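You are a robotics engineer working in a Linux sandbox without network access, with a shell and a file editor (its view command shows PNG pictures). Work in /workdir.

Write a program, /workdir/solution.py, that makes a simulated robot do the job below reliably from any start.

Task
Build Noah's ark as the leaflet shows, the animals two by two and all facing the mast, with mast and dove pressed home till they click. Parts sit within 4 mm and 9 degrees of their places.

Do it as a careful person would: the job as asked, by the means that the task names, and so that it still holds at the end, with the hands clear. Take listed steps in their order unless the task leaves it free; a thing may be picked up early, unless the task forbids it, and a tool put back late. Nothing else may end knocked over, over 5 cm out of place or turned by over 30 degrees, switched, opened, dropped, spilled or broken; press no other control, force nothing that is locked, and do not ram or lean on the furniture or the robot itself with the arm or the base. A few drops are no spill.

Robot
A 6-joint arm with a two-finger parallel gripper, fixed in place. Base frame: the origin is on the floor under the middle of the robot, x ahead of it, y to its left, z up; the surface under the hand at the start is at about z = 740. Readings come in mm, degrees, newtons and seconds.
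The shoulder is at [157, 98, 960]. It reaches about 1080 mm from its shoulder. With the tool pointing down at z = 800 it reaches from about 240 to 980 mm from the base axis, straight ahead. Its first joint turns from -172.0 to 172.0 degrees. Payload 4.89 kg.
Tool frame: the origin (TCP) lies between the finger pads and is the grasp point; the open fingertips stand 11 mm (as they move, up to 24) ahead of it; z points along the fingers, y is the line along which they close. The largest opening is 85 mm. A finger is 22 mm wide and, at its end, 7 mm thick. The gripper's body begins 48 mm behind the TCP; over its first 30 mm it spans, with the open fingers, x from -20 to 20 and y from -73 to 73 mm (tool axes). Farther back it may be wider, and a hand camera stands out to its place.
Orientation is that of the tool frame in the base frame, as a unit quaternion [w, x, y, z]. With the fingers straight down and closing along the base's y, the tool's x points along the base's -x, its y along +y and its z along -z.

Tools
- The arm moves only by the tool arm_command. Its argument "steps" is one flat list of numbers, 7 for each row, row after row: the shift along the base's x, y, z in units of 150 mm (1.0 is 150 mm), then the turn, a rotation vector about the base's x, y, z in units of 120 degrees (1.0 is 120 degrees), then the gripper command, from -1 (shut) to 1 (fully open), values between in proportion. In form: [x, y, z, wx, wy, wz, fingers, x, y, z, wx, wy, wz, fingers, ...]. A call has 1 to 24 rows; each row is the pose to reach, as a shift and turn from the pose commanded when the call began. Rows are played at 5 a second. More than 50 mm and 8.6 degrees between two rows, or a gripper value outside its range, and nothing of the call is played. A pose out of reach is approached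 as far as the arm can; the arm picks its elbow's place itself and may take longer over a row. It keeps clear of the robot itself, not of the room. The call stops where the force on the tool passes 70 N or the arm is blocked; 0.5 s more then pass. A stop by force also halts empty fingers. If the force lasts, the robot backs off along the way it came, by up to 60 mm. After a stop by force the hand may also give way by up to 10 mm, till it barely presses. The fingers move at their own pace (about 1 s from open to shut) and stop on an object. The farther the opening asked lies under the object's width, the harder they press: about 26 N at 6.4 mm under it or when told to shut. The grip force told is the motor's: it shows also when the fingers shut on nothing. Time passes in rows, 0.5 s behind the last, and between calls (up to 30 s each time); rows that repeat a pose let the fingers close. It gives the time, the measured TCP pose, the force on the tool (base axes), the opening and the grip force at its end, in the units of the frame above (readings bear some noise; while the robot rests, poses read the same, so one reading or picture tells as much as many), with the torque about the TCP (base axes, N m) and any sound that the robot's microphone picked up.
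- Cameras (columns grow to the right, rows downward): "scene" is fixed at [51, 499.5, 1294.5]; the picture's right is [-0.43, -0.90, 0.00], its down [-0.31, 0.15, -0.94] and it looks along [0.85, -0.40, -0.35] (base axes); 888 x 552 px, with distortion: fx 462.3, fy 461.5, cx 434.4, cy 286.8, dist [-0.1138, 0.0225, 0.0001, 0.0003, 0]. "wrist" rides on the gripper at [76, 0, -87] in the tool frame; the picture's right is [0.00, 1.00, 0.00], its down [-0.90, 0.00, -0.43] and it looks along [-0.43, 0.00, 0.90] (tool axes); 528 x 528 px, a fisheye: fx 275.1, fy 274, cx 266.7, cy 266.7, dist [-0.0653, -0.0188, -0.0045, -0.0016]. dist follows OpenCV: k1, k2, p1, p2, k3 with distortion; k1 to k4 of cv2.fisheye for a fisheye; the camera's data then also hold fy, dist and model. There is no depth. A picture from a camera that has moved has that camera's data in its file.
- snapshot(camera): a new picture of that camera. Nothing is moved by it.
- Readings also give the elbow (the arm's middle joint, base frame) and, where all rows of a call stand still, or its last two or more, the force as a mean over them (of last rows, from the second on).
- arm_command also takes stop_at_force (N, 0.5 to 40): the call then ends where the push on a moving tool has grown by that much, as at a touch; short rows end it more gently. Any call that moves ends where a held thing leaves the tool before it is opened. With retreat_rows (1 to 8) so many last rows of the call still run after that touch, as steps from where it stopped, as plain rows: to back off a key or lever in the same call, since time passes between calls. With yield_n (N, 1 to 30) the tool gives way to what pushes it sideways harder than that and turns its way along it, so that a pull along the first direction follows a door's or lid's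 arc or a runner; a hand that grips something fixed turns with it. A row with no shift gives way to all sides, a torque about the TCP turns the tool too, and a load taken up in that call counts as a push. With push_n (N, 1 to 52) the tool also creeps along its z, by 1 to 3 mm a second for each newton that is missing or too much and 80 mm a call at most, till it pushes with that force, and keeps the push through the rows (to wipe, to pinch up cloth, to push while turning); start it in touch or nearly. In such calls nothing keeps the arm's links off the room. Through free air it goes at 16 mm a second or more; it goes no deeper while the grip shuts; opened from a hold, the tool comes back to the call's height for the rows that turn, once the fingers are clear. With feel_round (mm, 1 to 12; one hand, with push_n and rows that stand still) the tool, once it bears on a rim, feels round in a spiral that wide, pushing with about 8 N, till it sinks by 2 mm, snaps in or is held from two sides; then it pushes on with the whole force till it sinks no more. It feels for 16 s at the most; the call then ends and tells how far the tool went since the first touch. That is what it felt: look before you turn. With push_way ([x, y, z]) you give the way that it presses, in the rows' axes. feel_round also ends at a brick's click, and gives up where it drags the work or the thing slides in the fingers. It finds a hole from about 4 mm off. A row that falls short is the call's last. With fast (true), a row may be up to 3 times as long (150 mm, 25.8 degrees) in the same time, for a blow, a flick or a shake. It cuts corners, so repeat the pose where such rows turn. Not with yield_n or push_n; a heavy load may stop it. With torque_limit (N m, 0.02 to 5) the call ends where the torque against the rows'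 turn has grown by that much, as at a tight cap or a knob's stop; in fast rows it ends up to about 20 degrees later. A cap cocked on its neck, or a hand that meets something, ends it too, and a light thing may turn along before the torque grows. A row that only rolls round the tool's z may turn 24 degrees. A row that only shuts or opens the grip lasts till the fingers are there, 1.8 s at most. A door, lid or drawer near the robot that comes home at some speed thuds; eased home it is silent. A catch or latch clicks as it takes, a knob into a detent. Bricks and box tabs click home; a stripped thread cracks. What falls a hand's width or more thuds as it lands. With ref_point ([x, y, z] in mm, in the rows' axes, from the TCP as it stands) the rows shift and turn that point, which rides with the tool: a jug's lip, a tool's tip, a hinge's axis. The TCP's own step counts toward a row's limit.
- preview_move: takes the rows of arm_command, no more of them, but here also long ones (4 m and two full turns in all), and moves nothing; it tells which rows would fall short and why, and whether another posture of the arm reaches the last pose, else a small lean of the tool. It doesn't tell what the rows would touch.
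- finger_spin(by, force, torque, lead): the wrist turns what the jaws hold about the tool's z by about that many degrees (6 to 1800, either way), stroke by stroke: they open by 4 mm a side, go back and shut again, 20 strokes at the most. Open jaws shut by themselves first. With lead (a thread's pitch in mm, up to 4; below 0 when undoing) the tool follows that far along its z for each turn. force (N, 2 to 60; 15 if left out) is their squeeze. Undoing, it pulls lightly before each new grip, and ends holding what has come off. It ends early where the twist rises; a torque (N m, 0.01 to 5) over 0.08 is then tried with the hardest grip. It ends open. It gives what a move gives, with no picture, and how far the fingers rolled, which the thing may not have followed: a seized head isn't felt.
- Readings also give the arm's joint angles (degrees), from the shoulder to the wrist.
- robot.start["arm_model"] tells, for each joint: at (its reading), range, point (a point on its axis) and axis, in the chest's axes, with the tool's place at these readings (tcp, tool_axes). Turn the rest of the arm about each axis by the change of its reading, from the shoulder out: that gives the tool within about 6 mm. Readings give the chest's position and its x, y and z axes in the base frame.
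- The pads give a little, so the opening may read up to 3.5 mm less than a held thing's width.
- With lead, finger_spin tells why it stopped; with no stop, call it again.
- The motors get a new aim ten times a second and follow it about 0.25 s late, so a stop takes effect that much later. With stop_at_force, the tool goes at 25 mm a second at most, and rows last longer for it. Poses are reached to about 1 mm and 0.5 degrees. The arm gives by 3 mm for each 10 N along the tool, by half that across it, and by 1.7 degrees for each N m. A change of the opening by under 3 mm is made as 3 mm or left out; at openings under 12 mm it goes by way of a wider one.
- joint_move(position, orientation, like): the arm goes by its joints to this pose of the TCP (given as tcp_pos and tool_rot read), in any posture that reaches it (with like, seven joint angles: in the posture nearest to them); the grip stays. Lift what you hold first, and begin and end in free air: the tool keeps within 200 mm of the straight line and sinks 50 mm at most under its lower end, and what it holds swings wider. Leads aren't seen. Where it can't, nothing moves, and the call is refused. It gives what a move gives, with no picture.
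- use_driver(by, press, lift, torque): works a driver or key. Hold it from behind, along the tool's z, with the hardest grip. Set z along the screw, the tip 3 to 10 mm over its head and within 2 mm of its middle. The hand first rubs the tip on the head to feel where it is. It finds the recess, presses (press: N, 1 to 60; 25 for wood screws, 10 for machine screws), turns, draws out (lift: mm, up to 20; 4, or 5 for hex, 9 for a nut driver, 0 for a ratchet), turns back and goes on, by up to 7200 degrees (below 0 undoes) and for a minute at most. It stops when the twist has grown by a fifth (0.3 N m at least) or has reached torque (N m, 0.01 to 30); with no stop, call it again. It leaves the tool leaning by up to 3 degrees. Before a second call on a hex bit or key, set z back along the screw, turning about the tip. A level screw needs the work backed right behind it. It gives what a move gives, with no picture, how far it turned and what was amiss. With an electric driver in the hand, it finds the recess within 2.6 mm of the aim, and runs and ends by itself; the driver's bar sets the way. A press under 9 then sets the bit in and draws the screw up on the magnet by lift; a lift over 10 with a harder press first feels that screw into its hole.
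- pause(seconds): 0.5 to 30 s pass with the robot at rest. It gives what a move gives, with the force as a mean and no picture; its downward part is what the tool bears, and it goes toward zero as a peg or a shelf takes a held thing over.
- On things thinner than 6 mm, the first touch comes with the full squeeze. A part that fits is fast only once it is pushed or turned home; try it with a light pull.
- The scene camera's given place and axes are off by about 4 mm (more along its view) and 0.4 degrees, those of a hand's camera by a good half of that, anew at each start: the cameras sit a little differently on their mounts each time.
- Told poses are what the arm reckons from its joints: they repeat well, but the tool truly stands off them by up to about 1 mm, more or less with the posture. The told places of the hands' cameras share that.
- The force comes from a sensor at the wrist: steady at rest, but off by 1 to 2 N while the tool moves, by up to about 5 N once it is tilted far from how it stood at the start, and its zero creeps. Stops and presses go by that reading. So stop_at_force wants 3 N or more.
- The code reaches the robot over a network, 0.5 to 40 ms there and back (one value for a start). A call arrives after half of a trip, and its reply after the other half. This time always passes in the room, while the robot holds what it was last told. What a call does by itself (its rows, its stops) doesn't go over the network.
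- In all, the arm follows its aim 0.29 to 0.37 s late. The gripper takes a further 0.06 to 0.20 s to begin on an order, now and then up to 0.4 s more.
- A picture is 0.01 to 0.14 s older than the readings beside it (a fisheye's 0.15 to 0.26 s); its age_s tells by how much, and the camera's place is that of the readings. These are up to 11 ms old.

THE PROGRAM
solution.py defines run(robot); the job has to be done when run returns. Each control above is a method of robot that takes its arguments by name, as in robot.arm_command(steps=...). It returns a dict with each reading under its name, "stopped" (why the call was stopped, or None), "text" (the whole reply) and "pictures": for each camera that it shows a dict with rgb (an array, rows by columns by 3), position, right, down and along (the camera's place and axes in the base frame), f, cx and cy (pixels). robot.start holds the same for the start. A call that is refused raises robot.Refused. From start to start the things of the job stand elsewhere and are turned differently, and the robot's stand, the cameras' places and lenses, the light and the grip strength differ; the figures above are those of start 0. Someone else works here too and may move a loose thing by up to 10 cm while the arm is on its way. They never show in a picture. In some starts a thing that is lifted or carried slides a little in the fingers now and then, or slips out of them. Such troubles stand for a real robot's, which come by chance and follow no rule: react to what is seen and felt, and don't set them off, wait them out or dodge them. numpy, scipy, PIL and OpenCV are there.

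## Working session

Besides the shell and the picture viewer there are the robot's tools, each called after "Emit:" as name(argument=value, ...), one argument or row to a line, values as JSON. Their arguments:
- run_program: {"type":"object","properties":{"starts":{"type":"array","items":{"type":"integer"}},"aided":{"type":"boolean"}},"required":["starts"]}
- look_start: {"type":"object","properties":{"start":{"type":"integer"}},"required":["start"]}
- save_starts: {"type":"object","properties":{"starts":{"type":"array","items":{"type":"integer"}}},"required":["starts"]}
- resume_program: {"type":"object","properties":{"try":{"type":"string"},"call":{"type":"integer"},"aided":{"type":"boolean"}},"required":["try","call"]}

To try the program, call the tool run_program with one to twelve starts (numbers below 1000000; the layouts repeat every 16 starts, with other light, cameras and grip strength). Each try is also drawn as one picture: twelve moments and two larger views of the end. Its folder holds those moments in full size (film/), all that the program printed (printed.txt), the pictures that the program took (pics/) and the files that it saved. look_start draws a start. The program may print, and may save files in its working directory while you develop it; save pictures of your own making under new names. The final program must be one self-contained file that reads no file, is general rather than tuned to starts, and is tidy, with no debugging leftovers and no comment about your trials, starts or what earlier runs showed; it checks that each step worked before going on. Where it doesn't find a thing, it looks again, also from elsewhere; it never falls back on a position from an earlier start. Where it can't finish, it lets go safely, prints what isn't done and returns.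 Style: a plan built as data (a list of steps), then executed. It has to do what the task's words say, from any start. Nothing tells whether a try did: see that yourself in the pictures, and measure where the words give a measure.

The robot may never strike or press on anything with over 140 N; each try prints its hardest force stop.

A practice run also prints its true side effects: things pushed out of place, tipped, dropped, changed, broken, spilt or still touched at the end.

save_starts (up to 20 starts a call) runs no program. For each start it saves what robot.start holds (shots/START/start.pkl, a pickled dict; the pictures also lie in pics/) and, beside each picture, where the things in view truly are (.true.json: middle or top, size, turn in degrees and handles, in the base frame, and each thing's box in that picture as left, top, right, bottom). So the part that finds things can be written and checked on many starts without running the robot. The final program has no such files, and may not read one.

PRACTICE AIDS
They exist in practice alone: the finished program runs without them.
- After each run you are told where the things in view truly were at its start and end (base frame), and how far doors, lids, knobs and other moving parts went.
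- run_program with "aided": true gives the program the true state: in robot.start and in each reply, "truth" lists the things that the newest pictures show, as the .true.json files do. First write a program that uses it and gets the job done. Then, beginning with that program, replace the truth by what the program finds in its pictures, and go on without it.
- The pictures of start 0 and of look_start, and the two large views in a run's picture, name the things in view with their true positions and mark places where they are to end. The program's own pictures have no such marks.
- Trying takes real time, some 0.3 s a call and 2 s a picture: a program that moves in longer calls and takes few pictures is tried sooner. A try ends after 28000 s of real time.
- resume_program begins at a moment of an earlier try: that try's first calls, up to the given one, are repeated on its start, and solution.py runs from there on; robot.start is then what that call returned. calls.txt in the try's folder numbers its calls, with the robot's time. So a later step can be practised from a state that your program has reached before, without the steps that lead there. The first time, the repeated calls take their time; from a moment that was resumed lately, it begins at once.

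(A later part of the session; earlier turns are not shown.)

```bash
cd /workdir && cat src/60_build.py
```

```text
# ---------------------------------------------------------------- the job

@dataclass(frozen=True)
class Step:
    """A part and its place."""
    part: str
    at: tuple  # where its foot goes, in the hull's axes
    yaw: float = 0.0
    on: str = "hull"  # what has to be in place before it
    rim: float = 10.0  # how much higher it stands just beside its place
    depth: float = 10.0  # how far it has to come straight down
    catches: int = 0  # how many catches have to hold afterwards

    def seats(self, hull):
        """The poses in which the part is rightly in place."""
        every = 30 if self.part in ("mast", "ring") else 180 if self.part in REVERSIBLE else 360
        return [hull @ shift(*self.at) @ turn(z=self.yaw + spin) for spin in range(0, 360, every)]


PLAN = [
    Step("gable", (36, 0, 36), yaw=90),
    Step("gable", (-36, 0, 36), yaw=90),
    Step("wall", (0, 26, 46), on="gable", rim=19, depth=42),
    Step("wall", (0, -26, 46), on="gable", rim=19, depth=42),
    Step("roof", (0, 0, 77), on="wall", rim=0),
    Step("giraffe", (88, 27, 36)),
    Step("giraffe", (88, -27, 36)),
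    Step("elephant", (-88, 27, 36)),
    Step("elephant", (-88, -27, 36)),
    Step("lion", (141, 27, 36)),
    Step("lion", (141, -27, 36)),
    Step("sheep", (-141, 27, 36)),
    Step("sheep", (-141, -27, 36)),
    Step("purple doll", (-187, 21, 36)),
    Step("blue doll", (-187, -21, 36)),
    Step("mast", (187, 0, 36), catches=1),
    Step("ring", (187, 0, 118), on="mast", rim=44, depth=44, catches=1),
    Step("dove", (187, 0, 150), on="ring", rim=12, depth=12, catches=2),
    Step("rainbow", (0, 60, 36)),
]

# Tool poses for pictures: bearings from the robot for the first look, then x, y, z, yaw and lean about the hull.
FIRST_BEARINGS = ((-25, 20, 65), (40, 0, -45, -70))
CALIBRATION = ((-140, -20, 190, 0, 0), (-100, -20, 150, 90, 0), (0, -60, 170, 90, 25), (0, -20, 170, -160, 0),
               (100, -20, 150, 90, 0), (140, -20, 190, 180, 0))
SURVEY = ((300, 0, 230, 60, 0), (450, -190, 210, 90, 0), (230, -190, 210, 90, 0), (10, -190, 210, 90, 0),
          (-210, -190, 210, 90, 0), (-430, -190, 210, 90, 0), (-280, 0, 230, 90, 0))
INSPECTION = ((0, 30, 250, 90, 0), (-150, -60, 160, 70, 15), (0, -90, 170, 90, 25), (150, -70, 210, 105, 20))
PARKED = ((0, -170, 300, 90, 0),)
# The same about any point of the table, with x away from the robot.
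AROUND = ((20, -50, 190, 100, 0), (-70, 0, 190, 0, 5), (20, 50, 190, -100, 0))
# Where a part that is caught on a rim is tried next: along and across the fingers.
PROBES = ((0, 0), (0, 0), (1.5, 0), (-1.5, 0), (0, 1.5), (0, -1.5), (3, 0), (-3, 0))
ATTEMPTS, ROUNDS = 12, 3


@dataclass
class Place:
    """A pose in a holder's axes, or on the table where there is no holder."""
    holder: Thing
    local: np.ndarray
    rim: float = 0.0
    depth: float = 0.0
    catches: int = 0

    @property
    def pose(self):
        return self.holder.pose @ self.local if self.holder else self.local


class Builder:
    """Carries out the steps."""

    def __init__(self, robot):
        self.robot, self.arm, self.eye, self.scene = robot, Arm(robot), Eye(), Scene()
        self.hull, self.done, self.lost_at = None, {}, []
        self.held = self.grasp = self.in_hand = self.came_from = None

    # ---- moving and looking

    def planner(self, part=None, without=None):
        return Planner(self.scene, self.arm.links, part or self.held, without)

    def travel(self, goal, opening=None):
        """Goes up, across and down to a pose."""
        arm, boxes = self.arm, hand_boxes(min(self.arm.gap, Arm.OPEN))
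        if self.held:
            corners = apply(self.in_hand, self.held.shape.corners)
            corners = np.r_[corners, corners - 6 * arm.pose[2, :3]]
            boxes = np.r_[boxes, [(corners.min(0), corners.max(0))]]
        elif opening:
            boxes = np.r_[boxes, hand_boxes(opening), hand_boxes((opening + arm.gap) / 2)]
        up, across, down = self.planner().way(arm.pose, goal, boxes)
        if opening and abs(opening - arm.gap) > 10 and apart(arm.pose, up[-1])[0] > 5:
            self.check(arm.play(up))
        else:
            across = up + up[-1:] + across
        self.check(arm.play(across + across[-1:] + down, opening))

    def check(self, stopped=None):
        """Raises if a move was stopped or the held part is gone."""
        if stopped:
            log("STOP", stopped, self.arm.gap, self.arm.reply.get("heard"))
            self.arm.rest()
        if self.held and self.arm.gap < 2.5:
            self.lose(self.held, (self.arm.pose @ self.in_hand)[:3, 3])
            raise Trouble("it is not in the fingers")
        if stopped:
            raise Trouble(stopped)

    def lose(self, thing, where=None):
        """Forgets a thing, and notes where to look for it."""
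        if thing in self.scene.things:
            log("LOST", thing.name, thing.middle if where is None else where)
            self.scene.remove(thing)
            self.lost_at.append(thing.middle if where is None else where)
        self.done = {step: part for step, part in self.done.items() if part in self.scene.things}
        if thing is self.held:
            self.held = None

    def picture(self):
        self.arm.rest()
        self.check()
        picture = self.robot.snapshot(camera="wrist")["pictures"]["wrist"]
        return self.eye.place(View(picture, self.arm.measured, min(self.arm.gap, Arm.OPEN)))

    def look(self):
        """A picture, after which the things that have left their places are forgotten."""
        view = self.picture()
        for thing in self.scene.gone(view):
            if thing not in (self.held, self.hull):
                self.lose(thing)
        return view

    def reach(self, pose):
        """Goes to a pose for a picture, or as near as the arm can; tells whether it got there."""
        inward = unit(self.arm.links.root[:2] - pose[:2, 3])
        for back, up in ((0, 0), (0, 25), (30, 0), (-30, 25), (30, 60), (70, 0), (-70, 40), (120, 40), (200, 80)):
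            goal = shift(*back * inward, up) @ pose
            if self.arm.links.joints(goal) is not None and self.planner().clear([goal], hand_boxes(Arm.OPEN), [12]):
                with suppress(Trouble):
                    self.travel(goal, None if self.held else Arm.OPEN)
                    return True
        return False

    def views_from(self, poses):
        return [self.look() for pose in poses if self.reach(pose)]

    def views_round(self, point):
        frame = shift(*point[:2], self.scene.level) @ turn(z=np.degrees(np.arctan2(point[1], point[0])))
        return self.views_from([frame @ hand_at(row[:3], *row[3:]) for row in AROUND])

    def stations(self, table):
        hull = self.hull.pose
        front = hull if hull[:2, 1] @ hull[:2, 3] > 0 else hull @ turn(z=180)
        return [front @ hand_at(row[:3], *row[3:]) for row in table]

    # ---- finding things

    def survey(self):
        """Finds the hull, calibrates the camera on it and finds everything else."""
        scene, views = self.scene, []
        for bearings in FIRST_BEARINGS:
            views += self.views_from([turn(z=bearing) @ hand_at((560, 0, TABLE_Z + 360), 0) for bearing in bearings])
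            scene.find_table(views)
            hull = scene.find_flat("hull", views, range(0, 180, 3)) if scene.table else None
            if hull is not None:
                break
        else:
            raise Trouble("the hull is not to be seen")
        self.hull = Thing("hull", hull)
        scene.things = [self.hull]
        close = self.views_from(self.stations(CALIBRATION))
        fits = [self.eye.calibrate(close, hull @ turn(z=spin)) for spin in (0, 180)]
        self.hull.pose = hull = self.eye.calibrate(close, max(fits, key=lambda pair: pair[1])[0])[0]
        log("hull", np.array([pair[1] for pair in fits]), hull[:3, 3], yaw_of(hull), self.eye.last)
        views = [self.eye.place(view) for view in views] + close + self.views_from(self.stations(SURVEY))
        scene.find_table(views)
        scene.find_boards(views, yaw_of(hull) + (hull[:2, 1] @ hull[:2, 3] < 0) * 180)
        self.find_missing(views, False)

    def missing(self):
        return list((Counter(step.part for step in PLAN) - Counter(thing.name for thing in self.scene.things)).elements())

    def find_missing(self, views, fallen):
        for holder in STOWED:
            self.scene.find_stowed(holder, self.missing(), views)
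        seats = [Thing(step.part, step.seats(self.hull.pose)[0]) for step in PLAN if fallen and step not in self.done]
        self.scene.find_parts(self.missing(), views, fallen, seats)

    def search(self, name):
        """Looks for lost things where they were last, and all over the table if the named part is still lacking."""
        views = []
        while self.lost_at:
            point = self.lost_at.pop(0)
            if self.missing():
                views += self.views_round(point)
                self.find_missing(views, True)
        if not self.loose(name):
            self.find_missing(views + self.views_from(self.stations(SURVEY + INSPECTION)), True)
        if not self.loose(name):
            raise Hopeless("it is not to be found")

    def loose(self, name):
        return [thing for thing in self.scene.named(name) if thing not in self.done.values()]

    def refit(self, thing, views, freedom=(5, 5, 0, 0, 0, 3), enough=0.5):
        """Corrects a thing's pose by close views; tells whether they show it there."""
        freedom = (*freedom[:5], 0 if thing.name in ROUND and abs(thing.pose[2, 2]) > 0.9 else freedom[5])
        pose, share = fit(thing.name, thing.pose, views, freedom, self.scene.solids(thing), (6, 3, 2))
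        log("   refit", thing.name, (inverse(thing.pose) @ pose)[:3, 3], turn_between(np.eye(4), inverse(thing.pose) @ pose), share)
        if share > enough:
            self.scene.move(thing, pose)
        return share > enough

    def find_hull_again(self):
        scene, hull = self.scene, self.hull
        views = self.views_from([shift(z=90) @ pose for pose in self.stations(SURVEY[2:5] + INSPECTION[:1])])
        pose = scene.find_flat("hull", views, yaw_of(hull.pose) + np.arange(-45, 46, 3))
        if pose is not None:
            scene.move(hull, fit("hull", pose, views, (9, 9, 0, 0, 0, 5), reaches=(10, 6, 3, 2))[0])

    def find_face(self, doll):
        """Looks round a doll until its eyes show, and turns its pose to them; tells whether they did."""
        best, bearing = 0.0, np.degrees(np.arctan2(doll.pose[1, 3], doll.pose[0, 3]))
        for side in (0, 70, 135, -70, -135):
            frame = shift(*doll.pose[:3, 3]) @ turn(z=bearing + side)
            for view in self.views_from([frame @ hand_at((-50, 0, 75), 0, 12 * (abs(side) < 90))]):
                if doll not in self.scene.things or not self.refit(doll, [view]):
                    self.lose(doll)
                    raise Trouble("it has been moved")
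                contrast, yaw = eyes(view, doll.pose)
                log("   eyes", side, contrast, yaw_of(doll.pose) + yaw)
                if contrast > best:
                    best, doll.pose = contrast, doll.pose @ turn(z=yaw)
            if best > 0.2:
                break
        return best > 0.1

    # ---- handling a part

    def pick(self, thing, grasp):
        arm, holder, before = self.arm, thing.holder, thing.pose
        self.travel(hover(thing.name, before, before @ grasp.approach), grasp.opening)
        view = self.look()
        if thing not in self.scene.things or not self.refit(holder or thing, [view], (5, 5, 0, 0, 0, 8)):
            self.lose(thing if holder in (None, self.hull) else holder)
            raise Trouble("it is not where it was seen")
        if max(apart(before, thing.pose)) > 5:
            raise Trouble("it has been moved")
        tool, above = thing.pose @ grasp.approach, arm.pose
        if arm.feel(tool, 5, 5) and apart(arm.measured, tool)[0] > 2.5:
            log("   met", arm.force, arm.measured[:3, 3] - tool[:3, 3])
            arm.move(above, 20)
            self.lose(thing)
            raise Trouble("the fingers met something")
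        arm.grip(0)
        log("   grip", arm.gap, grasp.width, arm.force, (inverse(arm.measured) @ tool)[:3, 3])
        if arm.gap < 2.5 or abs(arm.gap - grasp.width) > 2.5 + grasp.width / 10:
            arm.grip(grasp.opening)
            arm.move(above, 20)
            self.lose(thing)
            raise Trouble("the fingers missed it")
        self.in_hand = shift(*(inverse(arm.measured) @ tool)[:3, 3] * (1, 0, 1)) @ inverse(grasp.tool)
        stowed = holder not in (None, self.hull)
        self.came_from = Place(holder, inverse(holder.pose) @ thing.pose, 17, 17) if stowed else None
        self.held, self.grasp, thing.holder = thing, grasp, None
        self.check(arm.move(shift(z=25) @ arm.pose, 8))

    def weigh_up(self, view):
        """Looks whether the part has turned in the fingers; a mere slide is left to touch."""
        name, pose, others = self.held.name, view.tool @ self.in_hand, self.scene.solids(self.held)
        frame = shift(*view.tool[:3, 3]) @ turn(z=yaw_of(view.tool))
        slid, share = max((fit(name, shift(z=-slide) @ pose, [view], (0.1, 0.3, 4, 0.2, 0.2, 0.3), others, frame=frame)
                           for slide in (0, 6, 12)), key=lambda pair: pair[1])
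        turned, better = fit(name, slid, [view], (4, 0.3, 6, 0.2, 10, 0.3), others, (10, 6, 4, 2), frame)
        change = inverse(frame) @ turned @ inverse(pose) @ frame
        log("   in hand", slid[2, 3] - pose[2, 3], share, change[:3, 3], turn_between(np.eye(4), change), better, share < min(0.7, better - 0.12))
        if share < min(0.7, better - 0.12):
            self.in_hand = inverse(view.tool) @ turned

    def tool_for(self, pose, above=0.0):
        return shift(z=above) @ pose @ inverse(self.in_hand)

    def height_over(self, place):
        return (self.arm.measured @ self.in_hand)[2, 3] - place.pose[2, 3]

    def put(self, place):
        """Puts the held part in a place and lets go of it; a catch that lets go at that is pressed home again."""
        arm, thing = self.arm, self.held
        self.line_up(place)
        for _ in range(5):
            self.lower(place)
            arm.grip(arm.gap + RELEASE_ROOM)
            arm.rest()
            if arm.catches >= place.catches:
                break
            arm.grip(0)
        else:
            arm.grip(arm.gap + RELEASE_ROOM)
        self.held, thing.pose, thing.holder = None, place.pose, place.holder
        if not place.holder:
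            self.check(arm.move(arm.pose @ shift(z=-15), 8))
        self.check(arm.move(hover(thing.name, thing.pose, arm.pose), 15))

    def line_up(self, place):
        """Brings the held part over a place, and looks at both."""
        for _ in range(3):
            self.travel(self.tool_for(place.pose, place.depth + 25))
            view = self.look()
            self.weigh_up(view)
            if not place.holder or self.refit(place.holder, [view], enough=0.6):
                return
            self.find_hull_again()
        raise Trouble("its place is not to be seen")

    def lower(self, place):
        """Lowers the held part until it is home, feeling for the way in."""
        arm = self.arm
        for x, y in PROBES:
            aim = shift(*unit(arm.pose[:2, 0]) * x + arm.pose[:2, 1] * y) @ self.tool_for(place.pose, -4)
            touched = arm.feel(aim)
            log("   feel", x, y, touched, arm.force, (inverse(place.pose) @ arm.measured @ self.in_hand)[:3, 3])
            self.check()
            if not place.holder:
                return
            before = np.inf
            while 2 < self.height_over(place) < before - 1:
                before = self.height_over(place)
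                arm.press(8)
                log("   ease", arm.force, (inverse(place.pose) @ arm.measured @ self.in_hand)[:3, 3], turn_between(aim, arm.measured))
                self.check()
            if self.height_over(place) > max(4, place.rim / 2.5) + place.catches:
                self.sound(place)
                self.line_up(place)
                continue
            for force in (26, 34):
                if arm.catches < place.catches:
                    arm.press(force)
                    self.check()
            if arm.catches >= place.catches:
                return
            self.check(arm.move(shift(z=5) @ arm.pose))
        self.check(arm.move(self.tool_for(place.pose, place.depth + 25), 10))
        raise Trouble("it does not go home")

    def sound(self, place):
        """Measures how far the part has slid down in the fingers by standing it on the rim beside its place."""
        arm = self.arm
        above = shift(z=place.rim + 4) @ arm.measured
        beside = shift(*6.5 * place.pose[:3, 0]) @ above
        self.check(arm.play(arm.line(above, 8) + [above] * 2 + arm.line(beside, 4, above)))
        if arm.feel(shift(z=-place.rim - 12) @ beside):
            slide = self.height_over(place) - place.rim
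            log("   sounded", slide)
            self.in_hand = shift(*-slide * arm.pose[2, :3]) @ self.in_hand
        self.check(arm.move(shift(z=10) @ arm.pose, 8))

    def let_go(self):
        """Puts the held part back where it was stowed, or down on a free spot."""
        if self.came_from:
            with suppress(Trouble):
                self.put(self.came_from)
        if self.held:
            planner, up = self.planner(), (self.arm.pose @ self.in_hand)[2, :3]
            rest = max(rests_of(self.held.name), key=lambda pose: pose[2, :3] @ up)
            for spots in planner.free_spots(rest, self.arm.pose):
                for spot in sorted(spots, key=lambda pose: apart(self.tool_for(pose), self.arm.pose)[1]):
                    if self.held and planner.access(spot, inverse(self.in_hand), self.grasp.opening) < np.inf:
                        with suppress(Trouble):
                            self.put(Place(None, spot))

    # ---- the steps

    def in_place(self, step, thing, views):
        """Whether some views show a part in the step's place; it takes more than one to tell its height."""
        seen = self.refit(thing, views, (1, 1, 3 * (len(views) > 1), 1, 1, 1.5), 0.45)
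        x, y, z = apply(inverse(self.hull.pose), thing.pose[:3, 3]) - step.at
        angle = min(apart(seat, thing.pose)[1] for seat in step.seats(self.hull.pose))
        log("   placed", thing.name, np.array([x, y, z]), angle)
        return seen and np.hypot(x, y) < 3.5 and z < 5 and (tilt_of(thing.pose) if thing.name in ROUND else angle) < 7

    def choose(self, step):
        """The next move toward a step: its part to its place, or that part or a neighbour to a free spot."""
        parts, seats = self.loose(step.part), step.seats(self.hull.pose)
        for thing in sorted(parts, key=lambda part: -tilt_of(part.pose) // 20):
            goals = seats
            if "doll" in thing.name and not thing.faced and tilt_of(thing.pose) < 10:
                thing.faced = self.find_face(thing) or thing.turned
                thing.turned = True
                goals = seats if thing.faced else [thing.pose @ turn(z=spin) for spin in (180, 130, -130, 90, -90)]
            grasp, goal = self.planner(thing).next_move(goals)
            if any(goal is seat for seat in seats):
                return thing, grasp, Place(self.hull, inverse(self.hull.pose) @ goal, step.rim, step.depth, step.catches)
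            if grasp:
                return thing, grasp, Place(None, goal)
        return self.make_room(parts[0])

    def make_room(self, part):
        """A move that takes away a neighbour which keeps the hand from a part."""
        gaps = {thing: np.linalg.norm(thing.middle - part.middle) for thing in self.scene.things
                if thing.name in GRIPS and not thing.holder and thing is not part}
        for thing in sorted(gaps, key=gaps.get):
            grasp, goal = self.planner(thing).next_move([]) if gaps[thing] < 110 else (None, None)
            if grasp:
                return thing, grasp, Place(None, goal)
        raise Hopeless("there is no way to grasp it")

    def advance(self, step):
        """Makes one move toward a step, and counts the step as done once its part is seen in place."""
        self.search(step.part)
        thing, grasp, place = self.choose(step)
        log(thing.name, "t", self.arm.reply["t"], "grasp", grasp.tool[:3, 3], grasp.width, grasp.cost, place.pose[:3, 3], place.pose[2, :3], bool(place.holder))
        self.pick(thing, grasp)
        self.put(place)
        if place.holder:
            if not self.in_place(step, thing, [self.look()]):
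                thing.pose = place.pose
                if not self.in_place(step, thing, self.views_round(thing.middle)):
                    self.lose(thing)
                    raise Trouble("it does not sit right")
            self.done[step] = thing

    def carry_out(self, step):
        for _ in range(ATTEMPTS):
            if step in self.done or any(other.part == step.on and other not in self.done for other in PLAN):
                return
            try:
                self.advance(step)
            except Trouble as trouble:
                print(f"{step.part}: {trouble}")
                if self.held:
                    self.let_go()
                if isinstance(trouble, Hopeless):
                    return

    def inspect(self):
        """Looks the ark over; steps whose parts are not in place, or not held fast, count as undone again."""
        views = self.views_from(self.stations(INSPECTION))
        self.refit(self.hull, views)
        for step, thing in list(self.done.items()):
            if not self.in_place(step, thing, self.scene.best_views(views, thing.middle)):
                print(f"{step.part}: it is out of place")
                self.lose(thing)
        for step in [step for step in PLAN if step in self.done and step.catches > self.arm.catches][-1:]:
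            print(f"{step.part}: a catch has let go")
            del self.done[step]


def run(robot):
    builder = Builder(robot)
    try:
        builder.survey()
        for _ in range(ROUNDS):
            for step in PLAN:
                builder.carry_out(step)
            builder.inspect()
            if len(builder.done) == len(PLAN):
                break
        builder.reach(*builder.stations(PARKED))
    except Trouble as trouble:
        print(f"Stopped: {trouble}")
    undone = [step.part for step in PLAN if step not in builder.done]
    print("Not in place: " + ", ".join(undone) if undone else "The ark is built.")
```

```bash
cd /workdir && cat dev/drop.py dev/tail.py; cat dev/lib.py dev/sv.py; cut -c1-210 runs/012_start17/log.txt | head -150
```

```text
import random
ROUNDS = 1
DROP = dict(p=0.4, only=None)
_line_up, _R, _DROPPED = Builder.line_up, [], set()
def _lu(self, place):
    if not _R: _R.append(random.Random(int(self.hull.pose[0, 3] * 1000)))
    R, robot, key = _R[0], self.arm.robot, tuple(place.local[:3, 3].round())
    if place.holder is not self.hull or key in _DROPPED: return _line_up(self, place)
    _DROPPED.add(key)
    if R.random() > (DROP["only"].get(self.held.name, DROP["p"]) if DROP["only"] else DROP["p"]): return _line_up(self, place)
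    play, arm = self.arm.play, self.arm
    def bad(poses, opening=None, **kw):
        del arm.play
        k = R.randrange(max(1, len(poses)))
        first = max(0, k - 12)
        if first: play(poses[:first])
        rows = (poses + poses[-1:] * 5)[first:k + 4]; o = arm.pose
        steps = [[*(p[:3, 3] - o[:3, 3]) / 150, *turn_between(o, p) / 120, -1 if i + first < k else 2 * (arm.gap + 5) / 85 - 1] for i, p in enumerate(rows)]
        arm.note(robot.arm_command(steps=np.ravel(steps).tolist())); arm._follow(rows[-1])
        log("DROPPED", self.held.name, k, len(poses))
        play(arm.line(shift(z=30) @ arm.pose), arm.gap + 3); arm.grip(0)
        if arm.gap > 2.5: return "still held"
    arm.play = bad
    return _line_up(self, place)
Builder.line_up = _lu
def print(*items):
    _out("!!", *items)
    if items[0][0].isupper(): builtins.print(*items)


import pickle, traceback, builtins
_picture, _run, _N, _F = Builder.picture, run, [0], []
def _out(*items, end="\n"):
    if not _F: _F.append(open("log.txt", "w"))
    builtins.print(*items, end=end, file=_F[0], flush=True)
def log(*items):
    _out(*(np.round(np.float64(i), 2).tolist() if isinstance(i, (np.ndarray, float, np.floating)) else i for i in items))
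def print(*items):
    _out("!!", *items); builtins.print(*items)
def _pic(self):
    v = _picture(self)
    pickle.dump(dict(rgb=v.rgb, lens=v.lens.__dict__, told=v.told, reading=v.reading, tool=v.tool, pose=v.pose, gap=v.gap, truth=self.arm.reply.get("truth"),
                     things=[(t.name, t.pose) for t in self.scene.things], holders=[self.scene.things.index(t.holder) if t.holder in self.scene.things else -1 for t in self.scene.things],
                     table=self.scene.table and self.scene.table.corners, held=self.held and (self.held.name, self.in_hand), t=self.arm.reply["t"],
                     eye=dict(self.eye.__dict__)), open(f"v{_N[0]:03d}.pkl", "wb"))
    _out(f"#{_N[0]}", end=" "); _N[0] += 1
    return v
Builder.picture = _pic
import pickle,sys,time,glob
for f in sorted(glob.glob('/workdir/src/*.py')): exec(compile(open(f).read(),f,'exec'))
np.set_printoptions(precision=2,suppress=True,linewidth=170)
def mkview(p):
    t=shift(*p['tcp']); t[:3,:3]=Rotation.from_quat(p['rot'],scalar_first=True).as_matrix(); return View(p,t,p.get('gap',85))
def overlay(v,items,centre=None,half=60,k=4,others=()):
    c=(v.project(apply(items[0][1],shape_of(items[0][0]).middle)) if centre is None else np.array(centre)).astype(int).clip(half,528-half)
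    im=cv2.resize(v.rgb[c[1]-half:c[1]+half,c[0]-half:c[0]+half,::-1],None,fx=k,fy=k,interpolation=cv2.INTER_CUBIC)
    for n,p in items:
        at,px,nn,o=seen_edges(v,shape_of(n),p,others)
        for q,oo in zip(px,o): cv2.circle(im,tuple(((q-c+half+.5)*k).astype(int)),1,(0,0,255) if oo else (255,0,255),-1)
    return im[::-1,::-1].copy()
def sheet(ims,cols,f='v/a.jpg'):
    ims=list(ims)
    while len(ims)%cols: ims.append(ims[0]*0)
    cv2.imwrite('/workdir/'+f,np.vstack([np.hstack(ims[i:i+cols]) for i in range(0,len(ims),cols)]))
TN={'ark hull':'hull','cabin gable':'gable','cabin wall':'wall','cabin roof':'roof','blue peg doll':'blue doll','purple peg doll':'purple doll'}
def truepose(t):
    n=TN.get(t['name'],t['name'].split()[-1]); return n,shift(*t['centre'][:2],t['foot_top_z'][0])@turn(z=t['yaw'])@shift(-shape_of(n).middle[0])
def sub(f,a,b):
    f='/workdir/src/'+f; s=open(f).read(); assert s.count(a)==1,(f,a,s.count(a)); open(f,'w').write(s.replace(a,b))
COL=dict(table=(200,160,120),pale=(255,255,255),wood=(90,160,210),floor=(150,150,200),orange=(0,100,255),yellow=(0,255,255),blue=(255,0,0),purple=(200,0,150),red=(0,0,255),teal=(160,160,0),green=(0,160,0),black=(40,40,40)); COL['lit wood']=(130,200,240)
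def paintim(v): return np.uint8(sum(v.paints[n][...,None]/255.*np.array(c) for n,c in COL.items() if n in v.paints))[::-1,::-1]
def rv(run,i):
    d=pickle.load(open(f'/workdir/runs/{run}/v{i:03d}.pkl','rb')); v=View.__new__(View); v.lens=Lens.__new__(Lens); v.lens.__dict__.update(d['lens'])
    for k in ('rgb','told','reading','tool','pose','gap'): setattr(v,k,d[k])
    v.hand=hand_shape(round(v.gap)); v.d=d; return v
def loadscene(s):
    th,tc=pickle.load(open(f'/workdir/dev/scene{s}.pkl','rb')); return mkscene(th,tc)
def mkscene(th,tc):
    sc=Scene(); sc.things=[Thing(n,p) for n,p in th]; sc.table=Shape(prism(cv2.convexHull(np.float32(tc[:,:2]))[:,0],2,720,740),spacing=60); return sc
K=Kinematics(pickle.load(open('/workdir/shots/0/start.pkl','rb')))
# show views: python dev/sv.py run i j k ... [-n name] : full or cropped with overlay
import sys
exec(open('/workdir/dev/lib.py').read())
args=sys.argv[1:]; ims=[]; half=110; run=None; name=None
for a in args:
    if '_start' in a: run=a
    elif a.startswith('h='): half=int(a[2:])
    elif a.startswith('n='): name=a[2:].replace('_',' ')
    else:
        v=rv(run,int(a)); d=v.d
        if name and name!='held': items=[(n,p) for n,p in d['things'] if n==name]
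        elif d['held']: items=[(d['held'][0],v.tool@d['held'][1])]
        else: items=[]
        if len(items)>1: items.sort(key=lambda it:np.linalg.norm(it[1][:3,3]-v.tool[:3,3]))
        im=overlay(v,items,centre=None if items and half<264 else (264,264),half=half,k=max(1,round(440/half/2)))
        im=cv2.resize(im,(480,480)); cv2.putText(im,run[-7:]+' #'+a,(5,20),0,.6,(0,255,0),2); ims.append(im)
sheet(ims,min(3,len(ims)))
#0 #1 #2 flat hull 0.84
#3 #4 #5 #6 #7 #8 hull [0.87, 0.99] [767.64, 187.34, 740.0] -40.77 [-1.84, 5.11, -1.77, -0.04, 0.07, -0.05, -0.0, -0.0, -0.0, -0.0, 0.0, 0.0, 0.34, 0.77]
#9 #10 #11 #12 #13 #14 #15 flat board 0.82
flat board 0.54
flat board 0.42
flat rack 0.75
holder rack [495.88, 467.51, 740.09] 0.71
  stowed gable 0.86
  stowed wall 0.89
  stowed gable 0.81
  stowed wall 0.9
  stowed rainbow 0.9
flat stand 0.89
holder stand [960.42, -122.96, 740.03] 0.91
  stowed mast 0.91
  found blue doll [720.6, -86.26, 766.99] 5.85 [0.0, -0.0, 1.0] 0.82
  found ring [965.48, -266.53, 748.01] -0.7 [-0.0, 0.0, 1.0] 0.96
  found lion [789.25, -67.44, 763.81] -106.26 [0.0, -0.0, 1.0] 0.89
  found lion [680.84, 77.66, 763.79] 19.45 [0.0, -0.0, 1.0] 0.89
  found purple doll [840.97, -131.11, 767.0] -3.1 [-0.0, 0.0, 1.0] 0.85
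  found roof [1090.35, -69.93, 766.53] 124.62 [0.0, -0.0, 1.0] 0.92
  found giraffe [709.6, 421.28, 782.06] 173.16 [0.0, 0.0, 1.0] 0.88
  found giraffe [536.68, 81.12, 782.02] 103.99 [0.0, -0.0, 1.0] 0.83
  found dove [899.74, -191.47, 760.61] -70.07 [0.0, 0.0, 1.0] 0.86
  found elephant [618.23, 14.06, 764.13] -28.93 [-0.0, 0.0, 1.0] 0.83
  found elephant [497.13, 279.64, 764.14] -84.88 [0.0, -0.0, 1.0] 0.82
  found sheep [562.21, 150.53, 760.0] 94.03 [0.0, 0.0, 1.0] 0.81
  found sheep [616.29, 83.5, 760.0] -122.75 [0.0, 0.0, 1.0] 0.81
gable t 75.6 grasp [-0.0, 0.0, 60.44] 6 0.0 [794.94, 163.81, 775.96] [-0.0, 0.0, 1.0] True
#16    refit rack [0.8, 0.23, 0.0] [0.0, 0.0, 0.03] 0.9
   grip 6.1 6 [-0.3, -0.51, 0.56] [-0.15, 0.15, -0.07]
DROPPED gable 8 17
LOST gable [701.47, 219.25, 841.14]
!! gable: it is not in the fingers
#17 #18 #19   stowed gable 0.0
  found gable [504.49, 260.53, 751.3] 48.25 [-0.0, -0.98, 0.2] 0.94
gable t 129.8 grasp [-0.0, -11.88, 36.44] 76 7.86 [740.0, 10.0, 740.0] [0.0, 0.0, 1.0] False
#20    refit gable [0.06, 0.11, 0.52] [-0.0, -0.11, 0.02] 0.88
   grip 76.0 76 [-0.54, -3.59, 0.15] [0.52, 0.27, 0.29]
#21    in hand 0.06 0.86 [-0.77, -0.22, -0.25] [0.05, 0.28, 0.09] 0.89 False
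   feel 0 0 True [0.4, -2.0, 0.7] [0.01, 0.45, 1.43]
gable t 164.0 grasp [-0.0, 0.0, 60.44] 6 0.0 [794.94, 163.81, 775.96] [-0.0, 0.0, 1.0] True
#22    refit rack [-0.21, -0.43, 0.0] [-0.0, 0.0, -0.06] 0.92
   grip 6.1 6 [-0.23, -0.06, -0.14] [0.1, -0.44, -0.14]
#23    in hand 0.92 0.72 [-0.33, -0.17, 2.03] [0.14, -1.85, 0.04] 0.81 False
   refit hull [-0.16, -0.16, -0.0] [-0.0, -0.0, 0.0] 0.92
   feel 0 0 True [-0.3, 0.1, 0.7] [0.79, -0.16, 0.75]
#24    refit gable [0.64, -0.03, 0.0] [-0.08, -0.05, 0.34] 0.91
   placed gable [0.03, 0.64, 0.0] 0.35
gable t 188.4 grasp [-0.0, 0.0, 60.44] 6 0.0 [740.19, 210.81, 776.04] [-0.0, 0.0, 1.0] True
#25    refit gable [0.37, 2.5, 0.0] [0.0, 0.0, 0.32] 0.9
   grip 6.1 6 [-0.42, -0.6, -0.25] [0.36, 0.03, 0.07]
DROPPED gable 11 23
LOST gable [740.59, 154.0, 900.92]
!! gable: it is not in the fingers
#26 #27 LOST elephant [497.13, 279.64, 764.14]
LOST sheep [562.21, 150.53, 760.0]
#28   stowed gable 0.0
  stowed gable 0.0
  found gable [569.28, 126.8, 768.9] 7.2 [0.62, -0.0, -0.78] 0.9
  found sheep [536.13, 152.7, 747.01] 84.5 [-0.0, -1.0, 0.0] 0.88
  found elephant [463.37, 285.1, 764.76] 109.88 [0.32, -0.23, 0.92] 0.81
gable t 222.4 grasp [11.97, 0.0, 41.9] 6 4.93 [771.96, 28.45, 778.0] [1.0, 0.0, 0.0] False
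#29    refit gable [1.36, -0.31, 1.09] [-0.32, 0.0, 0.4] 0.84
   grip 6.1 6 [-0.3, 0.72, 0.75] [0.34, 0.11, -0.02]
#30    in hand 0.26 1.0 [0.64, -0.11, 0.62] [0.29, 0.35, -0.07] 1.0 False
   feel 0 0 True [-1.1, -0.4, 1.2] [0.6, -0.18, -0.1]
gable t 263.9 grasp [9.5, 0.0, 57.5] 6 7.18 [610.0, 155.0, 740.0] [0.0, 0.0, 1.0] False
#31    refit gable [-0.0, 0.02, -2.21] [-0.04, -0.0, -0.0] 0.95
   grip 6.1 6 [-0.33, -1.94, 0.64] [0.61, -0.24, -0.33]
#32 LOST elephant [463.37, 285.1, 764.76]
   in hand 1.76 0.78 [-0.65, -0.23, 2.45] [-0.04, -0.4, 0.22] 0.86 False
   feel 0 0 True [-0.9, 0.9, 2.1] [0.98, -0.2, -1.07]
#33 #34 #35   found elephant [450.52, 282.89, 747.03] -56.96 [0.0, 1.0, 0.0] 0.86
gable t 311.2 grasp [-0.0, 0.0, 60.44] 6 0.0 [740.19, 210.81, 776.04] [-0.0, 0.0, 1.0] True
#36    refit gable [1.27, 0.09, 0.0] [-0.0, 0.0, -0.1] 0.95
   grip 6.1 6 [-0.64, -0.51, 0.0] [-0.47, 0.09, 0.26]
#37    in hand 0.73 0.77 [1.53, -0.05, 5.73] [0.12, -5.45, 0.09] 0.77 False
   refit hull [-0.28, 0.03, -0.0] [-0.0, -0.0, 0.01] 0.89
   feel 0 0 True [-0.2, -0.4, -0.1] [0.68, -0.13, 7.46]
   pushed 8 [-0.2, -1.4, 7.2] [740.2, 211.0, 836.4] None
   pushed 1.5 [-0.4, -0.6, 1.0] [740.2, 211.0, 836.5] None
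   ease [-0.08, -0.44, 1.8] [0.64, 0.22, -0.24] [0.24, 0.19, 0.05]
#38    refit gable [-0.2, 0.33, -0.0] [-0.12, 0.2, 0.25] 0.97
   placed gable [-0.33, -0.2, -0.0] 0.34
wall t 344.4 grasp [-0.0, 0.0, 44.44] 6 0.0 [784.25, 207.2, 785.99] [-0.0, -0.0, 1.0] True
#39    refit rack [0.66, 0.01, 0.0] [0.0, 0.0, 0.06] 0.89
   grip 6.1 6 [-0.33, -0.33, -0.23] [-0.21, 0.13, -0.45]
   heard thud 0
DROPPED wall 6 17
LOST wall [651.54, 337.35, 887.8]
!! wall: it is not in the fingers
#40 #41 #42   stowed wall 0.3
  found wall [539.71, 350.47, 743.05] -138.79 [-0.0, -1.0, -0.0] 0.96
wall t 380.8 grasp [4.8, -23.11, 19.5] 39 13.67 [649.5, 420.0, 790.0] [1.0, 0.0, 0.0] False
#43    refit wall [-0.36, -0.0, -0.15] [0.0, 0.13, 0.0] 0.93
   grip 38.7 39 [0.18, -1.34, 0.63] [0.56, -0.23, 0.02]
#44    in hand -0.02 0.85 [-0.64, -0.24, 0.74] [0.09, -0.23, 0.03] 0.89 False
   feel 0 0 True [0.0, -0.7, 2.1] [-0.34, 0.46, -0.61]
wall t 414.7 grasp [9.5, 0.0, 38.5] 6 7.08 [525.0, 240.0, 740.0] [0.0, 0.0, 1.0] False
#45    refit wall [0.0, 1.14, -0.17] [-0.5, 0.0, 0.0] 0.96
   grip 6.1 6 [-0.39, -3.21, 0.12] [0.16, -0.32, 0.26]
#46    in hand 0.54 1.0 [0.93, -0.39, 0.07] [0.0, 1.02, 0.19] 1.0 False
   feel 0 0 True [-0.9, 0.2, 2.8] [0.28, -0.15, 0.03]
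wall t 441.7 grasp [-43.06, 0.0, 44.13] 6 10.25 [630.0, 420.0, 740.0] [0.0, 0.0, 1.0] False
#47    refit rack [-2.11, -1.28, 0.0] [-0.0, 0.0, -0.13] 0.93
   grip 6.1 6 [-0.71, -4.54, -0.04] [-0.85, 0.17, -0.08]
#48    in hand -0.89 0.81 [-2.34, -0.6, -1.77] [-0.03, -2.01, 0.46] 1.0 False
   feel 0 0 True [-0.8, -3.9, 1.0] [-0.12, -0.36, 0.48]
wall t 468.2 grasp [-0.0, 0.0, 44.44] 6 0.0 [784.25, 207.2, 785.99] [-0.0, -0.0, 1.0] True
#49    refit wall [0.87, -0.4, 0.0] [0.0, -0.0, -0.16] 1.0
   grip 6.1 6 [-0.48, -0.76, 0.59] [-0.27, 0.0, 0.06]
#50    in hand 0.86 0.89 [0.45, -0.23, 0.73] [-0.01, 0.52, 0.18] 0.89 False
   refit hull [0.39, -0.17, 0.0] [-0.0, -0.0, 0.09] 0.89
   feel 0 0 True [-1.0, -0.9, 1.1] [-0.16, 0.08, -0.19]
#51    refit wall [-0.28, 0.09, -0.0] [-0.04, -0.17, 0.03] 0.96
   placed wall [-0.28, 0.09, -0.0] 0.18
wall t 495.9 grasp [-0.0, 0.0, 44.44] 6 0.0 [750.51, 167.4, 786.01] [-0.0, -0.0, 1.0] True
#52    refit wall [-0.17, -0.04, 0.0] [0.0, -0.0, -0.1] 1.0
   grip 6.1 6 [-0.23, -0.78, 0.19] [-0.03, -0.44, -0.43]
#53    in hand 0.54 0.9 [0.97, -0.32, -0.01] [-0.01, 1.38, 0.08] 0.91 False
   refit hull [0.11, 0.27, 0.0] [-0.0, -0.0, 0.02] 0.89
   feel 0 0 True [-0.4, -0.2, 1.2] [0.26, -0.6, 0.09]
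#54    refit wall [-0.02, -0.35, 0.0] [0.13, -0.26, -0.09] 0.98
   placed wall [-0.02, -0.35, 0.0] 0.31
!! roof: there is no way to grasp it
giraffe t 519.1 grasp [2.0, 0.0, 57.49] 14 0.0 [852.06, 150.41, 775.9] [-0.0, -0.0, 1.0] True
#55    refit giraffe [1.43, 0.25, 0.0] [0.0, 0.0, -0.17] 0.84
   grip 14.1 14 [-0.5, -0.55, 0.43] [0.02, 0.08, -0.04]
   heard thud 0
DROPPED giraffe 15 27
LOST giraffe [785.06, 123.3, 902.54]
!! giraffe: it is not in the fingers
#56 #57 #58   found giraffe [739.86, 42.56, 747.02] -103.06 [0.0, 1.0, -0.0] 0.96
giraffe t 561.1 grasp [-2.6, 20.94, 36.44] 30 4.97 [851.18, -92.6, 747.0] [0.0, 1.0, 0.0] False
#59 LOST lion [680.84, 77.66, 763.79]
   refit giraffe [-0.14, 0.0, -0.43] [0.0, -0.06, 0.0] 0.88
   grip 30.1 30 [-0.5, -1.95, -0.09] [-0.26, 0.3, -0.19]
#60    in hand 0.41 0.65 [-1.08, 0.19, 0.16] [-0.09, -1.92, -0.1] 0.81 True
   feel 0 0 True [-0.8, -1.8, 0.7] [0.43, 0.11, -0.08]
#61 #62 #63   found lion [669.28, 77.05, 763.79] 18.32 [0.0, -0.0, 1.0] 0.97
giraffe t 610.0 grasp [-2.6, 19.74, 37.0] 30 2.72 [737.5, 56.97, 747.0] [0.0, 1.0, 0.0] False
#64    refit giraffe [0.62, 0.0, 0.38] [-0.0, 0.05, -0.0] 0.82
   grip 30.1 30 [-0.25, -0.97, 0.04] [0.42, -0.07, 0.06]
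#65    in hand 1.38 0.68 [0.39, -0.36, 2.47] [-0.19, -0.94, -1.99] 0.75 False
   feel 0 0 True [-0.8, -0.7, 0.2] [-0.4, -0.11, -0.09]
giraffe t 642.6 grasp [-2.6, 19.74, 37.0] 30 2.72 [851.18, -92.6, 747.0] [0.0, 1.0, 0.0] False
#66    refit giraffe [2.07, 0.0, 1.07] [-0.0, -2.81, -0.0] 0.85
   grip 30.1 30 [-0.55, -0.98, 0.35] [0.49, 0.44, -0.34]
#67    in hand 1.16 0.65 [0.32, -0.42, 2.04] [-0.15, -0.9, -2.59] 0.71 False
```

```bash
cd /workdir && cut -c1-170 runs/012_start17/log.txt | sed -n '150,600p' | grep -vE "^   (grip|feel|refit|pushed)|in hand|^#[0-9]+ +refit" | head -130
```

```text
giraffe t 666.4 grasp [-2.6, 19.74, 37.0] 30 2.72 [737.5, 56.97, 747.0] [0.0, 1.0, 0.0] False
giraffe t 689.9 grasp [-2.6, 19.74, 37.0] 30 2.72 [851.18, -92.6, 747.0] [0.0, 1.0, 0.0] False
giraffe t 713.8 grasp [-2.6, 19.74, 37.0] 30 2.72 [737.5, 56.97, 747.0] [0.0, 1.0, 0.0] False
giraffe t 738.0 grasp [-2.6, 19.74, 37.0] 30 2.72 [851.18, -92.6, 747.0] [0.0, 1.0, 0.0] False
LOST giraffe [740.0, 15.0, 747.0]
!! giraffe: it is not where it was seen
#75 #76 #77   found giraffe [739.97, 14.8, 747.03] -9.21 [-0.0, 1.0, 0.0] 0.97
giraffe t 761.6 grasp [-2.6, 19.74, 37.0] 30 2.72 [851.18, -92.6, 747.0] [0.0, 1.0, 0.0] False
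giraffe t 790.0 grasp [-2.6, 19.74, 37.0] 30 2.72 [737.5, 56.97, 747.0] [0.0, 1.0, 0.0] False
giraffe t 813.9 grasp [-2.6, 19.74, 37.0] 30 2.72 [851.18, -92.6, 747.0] [0.0, 1.0, 0.0] False
giraffe t 838.0 grasp [-2.6, 19.74, 37.0] 30 2.72 [737.5, 56.97, 747.0] [0.0, 1.0, 0.0] False
giraffe t 861.7 grasp [-2.6, 19.74, 37.0] 30 2.72 [851.18, -92.6, 747.0] [0.0, 1.0, 0.0] False
giraffe t 886.2 grasp [-2.6, 19.74, 37.0] 30 2.72 [737.5, 56.97, 747.0] [0.0, 1.0, 0.0] False
giraffe t 910.0 grasp [-2.6, 19.74, 37.0] 30 2.72 [851.18, -92.6, 747.0] [0.0, 1.0, 0.0] False
giraffe t 934.2 grasp [-2.6, 19.74, 37.0] 30 2.72 [737.5, 56.97, 747.0] [0.0, 1.0, 0.0] False
giraffe t 957.7 grasp [-2.6, 19.74, 37.0] 30 2.72 [851.18, -92.6, 747.0] [0.0, 1.0, 0.0] False
giraffe t 981.4 grasp [-2.6, 19.74, 37.0] 30 2.72 [737.5, 56.97, 747.0] [0.0, 1.0, 0.0] False
giraffe t 1005.3 grasp [-2.6, 19.74, 37.0] 30 2.72 [851.18, -92.6, 747.0] [0.0, 1.0, 0.0] False
giraffe t 1029.5 grasp [-2.6, 19.74, 37.0] 30 2.72 [737.5, 56.97, 747.0] [0.0, 1.0, 0.0] False
giraffe t 1053.0 grasp [-2.6, 19.74, 37.0] 30 2.72 [851.18, -92.6, 747.0] [0.0, 1.0, 0.0] False
giraffe t 1077.2 grasp [-2.6, 19.74, 37.0] 30 2.72 [737.5, 56.97, 747.0] [0.0, 1.0, 0.0] False
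giraffe t 1100.8 grasp [-2.6, 19.74, 37.0] 30 2.72 [851.18, -92.6, 747.0] [0.0, 1.0, 0.0] False
giraffe t 1124.7 grasp [-2.6, 19.74, 37.0] 30 2.72 [737.5, 56.97, 747.0] [0.0, 1.0, 0.0] False
elephant t 1148.5 grasp [2.0, 17.51, 24.0] 48 2.34 [524.38, 264.09, 747.0] [0.0, 1.0, 0.0] False
elephant t 1176.3 grasp [0.4, 17.88, 38.98] 43 8.34 [530.54, 319.69, 740.0] [0.0, 0.0, 1.0] False
elephant t 1207.0 grasp [-0.0, 0.0, 40.49] 14 0.0 [718.53, 265.07, 776.09] [-0.0, -0.0, 1.0] True
   placed elephant [-1.88, 0.78, 0.02] 1.51
elephant t 1230.2 grasp [-0.0, 0.0, 40.49] 14 0.0 [683.25, 223.83, 776.1] [-0.0, -0.0, 1.0] True
   ease [-0.21, -1.18, 2.41] [0.12, -0.04, 0.0] [-0.2, 0.13, -0.04]
   placed elephant [-1.37, 0.38, 0.02] 1.26
lion t 1265.2 grasp [-0.0, 0.0, 38.49] 14 0.0 [892.29, 115.54, 775.85] [-0.0, -0.0, 1.0] True
   placed lion [0.28, -0.64, -0.0] 0.95
lion t 1288.5 grasp [-0.0, 0.0, 38.49] 14 0.0 [857.21, 74.46, 775.86] [-0.0, -0.0, 1.0] True
DROPPED lion 10 13
LOST lion [857.29, 74.41, 840.77]
!! lion: it is not in the fingers
#124 #125 #126   found lion [838.2, 95.83, 793.06] -32.16 [-0.0, -1.0, 0.0] 0.95
lion t 1322.3 grasp [0.2, -18.21, 38.0] 43.5 3.2 [845.43, -57.12, 747.0] [0.0, -1.0, 0.0] False
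lion t 1352.4 grasp [0.2, -17.83, 45.93] 43.5 8.83 [799.72, 15.0, 740.0] [0.0, 0.0, 1.0] False
lion t 1380.1 grasp [-0.0, 0.0, 38.49] 14 0.0 [857.21, 74.46, 775.86] [-0.0, -0.0, 1.0] True
   placed lion [0.46, -0.25, 0.0] 1.02
sheep t 1403.3 grasp [-2.0, -18.86, 19.4] 38.7 2.48 [523.72, 227.01, 747.0] [0.0, -1.0, 0.0] False
sheep t 1427.6 grasp [1.4, -18.17, 39.27] 40 8.61 [568.56, 175.0, 740.0] [0.0, 0.0, 1.0] False
LOST sheep [513.97, 245.44, 747.0]
!! sheep: the fingers missed it
#137 #138 #139   found sheep [523.16, 251.11, 747.03] 65.3 [-0.0, -1.0, 0.0] 0.87
sheep t 1455.4 grasp [1.4, -18.17, 39.27] 40 8.61 [573.56, 175.0, 740.0] [0.0, 0.0, 1.0] False
LOST sheep [522.42, 251.25, 747.03]
!! sheep: the fingers missed it
#141 #142 #143   found sheep [578.74, 261.53, 747.02] -111.06 [0.0, -1.0, 0.0] 0.84
sheep t 1491.4 grasp [-0.0, 0.0, 38.49] 14 0.0 [678.67, 299.52, 776.14] [-0.0, -0.0, 1.0] True
   placed sheep [-0.67, -0.5, 0.01] 0.32
!! sheep: there is no way to grasp it
   eyes 0 0.01 197.9
   eyes 70 0.03 -159.1
   eyes 135 0.03 -36.1
   eyes -70 0.01 128.9
   eyes -135 0.29 8.9
purple doll t 1545.3 grasp [-0.0, 0.0, 40.32] 20.5 0.0 [639.69, 324.77, 776.19] [-0.0, -0.0, 1.0] True
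   heard thud 0
DROPPED purple doll 9 20
LOST purple doll [707.2, 173.01, 886.13]
!! purple doll: it is not in the fingers
#153 #154 #155   found purple doll [604.2, 207.6, 750.13] 44.36 [1.0, 0.0, 0.0] 0.83
!! purple doll: there is no way to grasp it
   eyes 0 0.0 5.85
   eyes 70 0.0 5.85
   eyes 135 0.35 317.85
blue doll t 1596.9 grasp [-0.0, 0.0, 40.32] 20.5 0.0 [612.24, 292.99, 776.2] [-0.0, -0.0, 1.0] True
   heard thud 0
DROPPED blue doll 9 15
LOST blue doll [612.18, 293.07, 856.16]
!! blue doll: it is not in the fingers
#160 #161 #162   found blue doll [646.81, 108.49, 750.14] -109.65 [1.0, 0.0, -0.0] 0.92
blue doll t 1634.3 grasp [16.49, 0.0, 31.42] 20.5 7.46 [590.0, 135.0, 740.0] [0.0, 0.0, 1.0] False
   eyes 0 0.0 162.0
   eyes 70 0.0 162.0
   eyes 135 0.01 369.0
   eyes -70 0.32 117.0
blue doll t 1684.5 grasp [-0.0, 0.0, 40.32] 20.5 0.0 [612.24, 292.99, 776.2] [-0.0, -0.0, 1.0] True
   placed blue doll [0.39, 0.27, 0.0] 0.4
mast t 1713.2 grasp [-3.01, 0.0, 83.25] 12 1.5 [910.55, 66.6, 775.81] [-0.0, -0.0, 1.0] True
   heard snap 1
   placed mast [1.16, -0.01, 0.0] 0.49
ring t 1742.5 grasp [-2.84, 0.0, 28.93] 31 1.5 [908.89, 65.42, 857.81] [-0.0, -0.0, 1.0] True
   placed ring [0.94, 0.41, 0.0] 0.9
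dove t 1768.2 grasp [-0.0, 0.0, 42.5] 12 0.0 [908.58, 65.51, 889.81] [-0.0, -0.0, 1.0] True
   heard pop 0
   heard snap, snap 2
   heard pop 1
   heard snap 2
   placed dove [0.65, 0.46, 0.0] 0.28
rainbow t 1801.7 grasp [-0.0, 0.0, 124.47] 8 0.0 [806.16, 232.81, 775.99] [-0.0, -0.0, 1.0] True
   placed rainbow [0.11, 0.77, 0.0] 1.27
#184 #185 #186 #187    refit hull [-0.33, 0.09, -0.0] [-0.0, -0.0, 0.07] 0.94
   placed gable [0.5, -0.31, 1.12] 0.57
   placed gable [-0.2, -0.36, 0.77] 0.52
   placed wall [-0.27, -0.03, 0.49] 0.28
   placed wall [0.05, -0.65, 0.7] 0.44
   placed elephant [-0.88, 0.32, 0.65] 0.72
   placed elephant [-1.39, -0.37, 0.36] 1.82
   placed lion [0.6, -0.93, 0.51] 1.15
   placed lion [-0.08, -1.44, 0.8] 2.42
   placed sheep [-0.77, -0.75, 0.99] 0.5
   placed blue doll [-0.76, 0.16, 2.17] 0.4
   placed mast [0.3, -0.11, 0.08] 0.13
   placed ring [-0.11, 0.2, 0.58] 1.51
   placed dove [-0.06, 0.17, -0.14] 0.73
   placed rainbow [-0.6, -1.37, 0.18] 0.88
!! Not in place: roof, giraffe, giraffe, sheep, purple doll
```

```bash
cd /workdir && cat dev/t18.py dev/ed.py; grep -n "roof" runs/008_start1/log.txt | cut -c1-200
```

```text
exec(open('/workdir/dev/lib.py').read())
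for run,ids,name in (('008_start2',(51,52,53),'lion'),('009_start10',(71,72,73),'ring'),('009_start6',None,'roof'),('009_start8',None,'blue doll'),('009_start12',None,'sheep')):
    if ids is None:
        import re
        L=open(f'/workdir/runs/{run}/log.txt').read(); L=L[L.index('not in the fingers'):]; ids=[int(x) for x in re.findall(r'#(\d+)',L)[:3]]
    vs=[rv(run,i) for i in ids]; d=vs[0].d; sc=mkscene(d['things'],d['table']); t=time.time()
    sc.find_parts([name],vs,True); t1=time.time(); th=sc.things[-1]
    st=[s for s in PLAN if s.part==name][-1]
    g,goal=Planner(sc,K,th).next_move(st.seats(sc.things[0].pose))
    print(name,round(t1-t,1),round(time.time()-t1,1),g and (g.width,round(g.cost,1),goal[:3,3],goal[2,:3]))
import glob
def sub(a,b):
    hits=[f for f in glob.glob('/workdir/src/*.py') if a in open(f).read()]
    assert len(hits)==1,(hits,a); s=open(hits[0]).read(); assert s.count(a)==1,(a,s.count(a)); open(hits[0],'w').write(s.replace(a,b))grep: runs/008_start1/log.txt: No such file or directory
```

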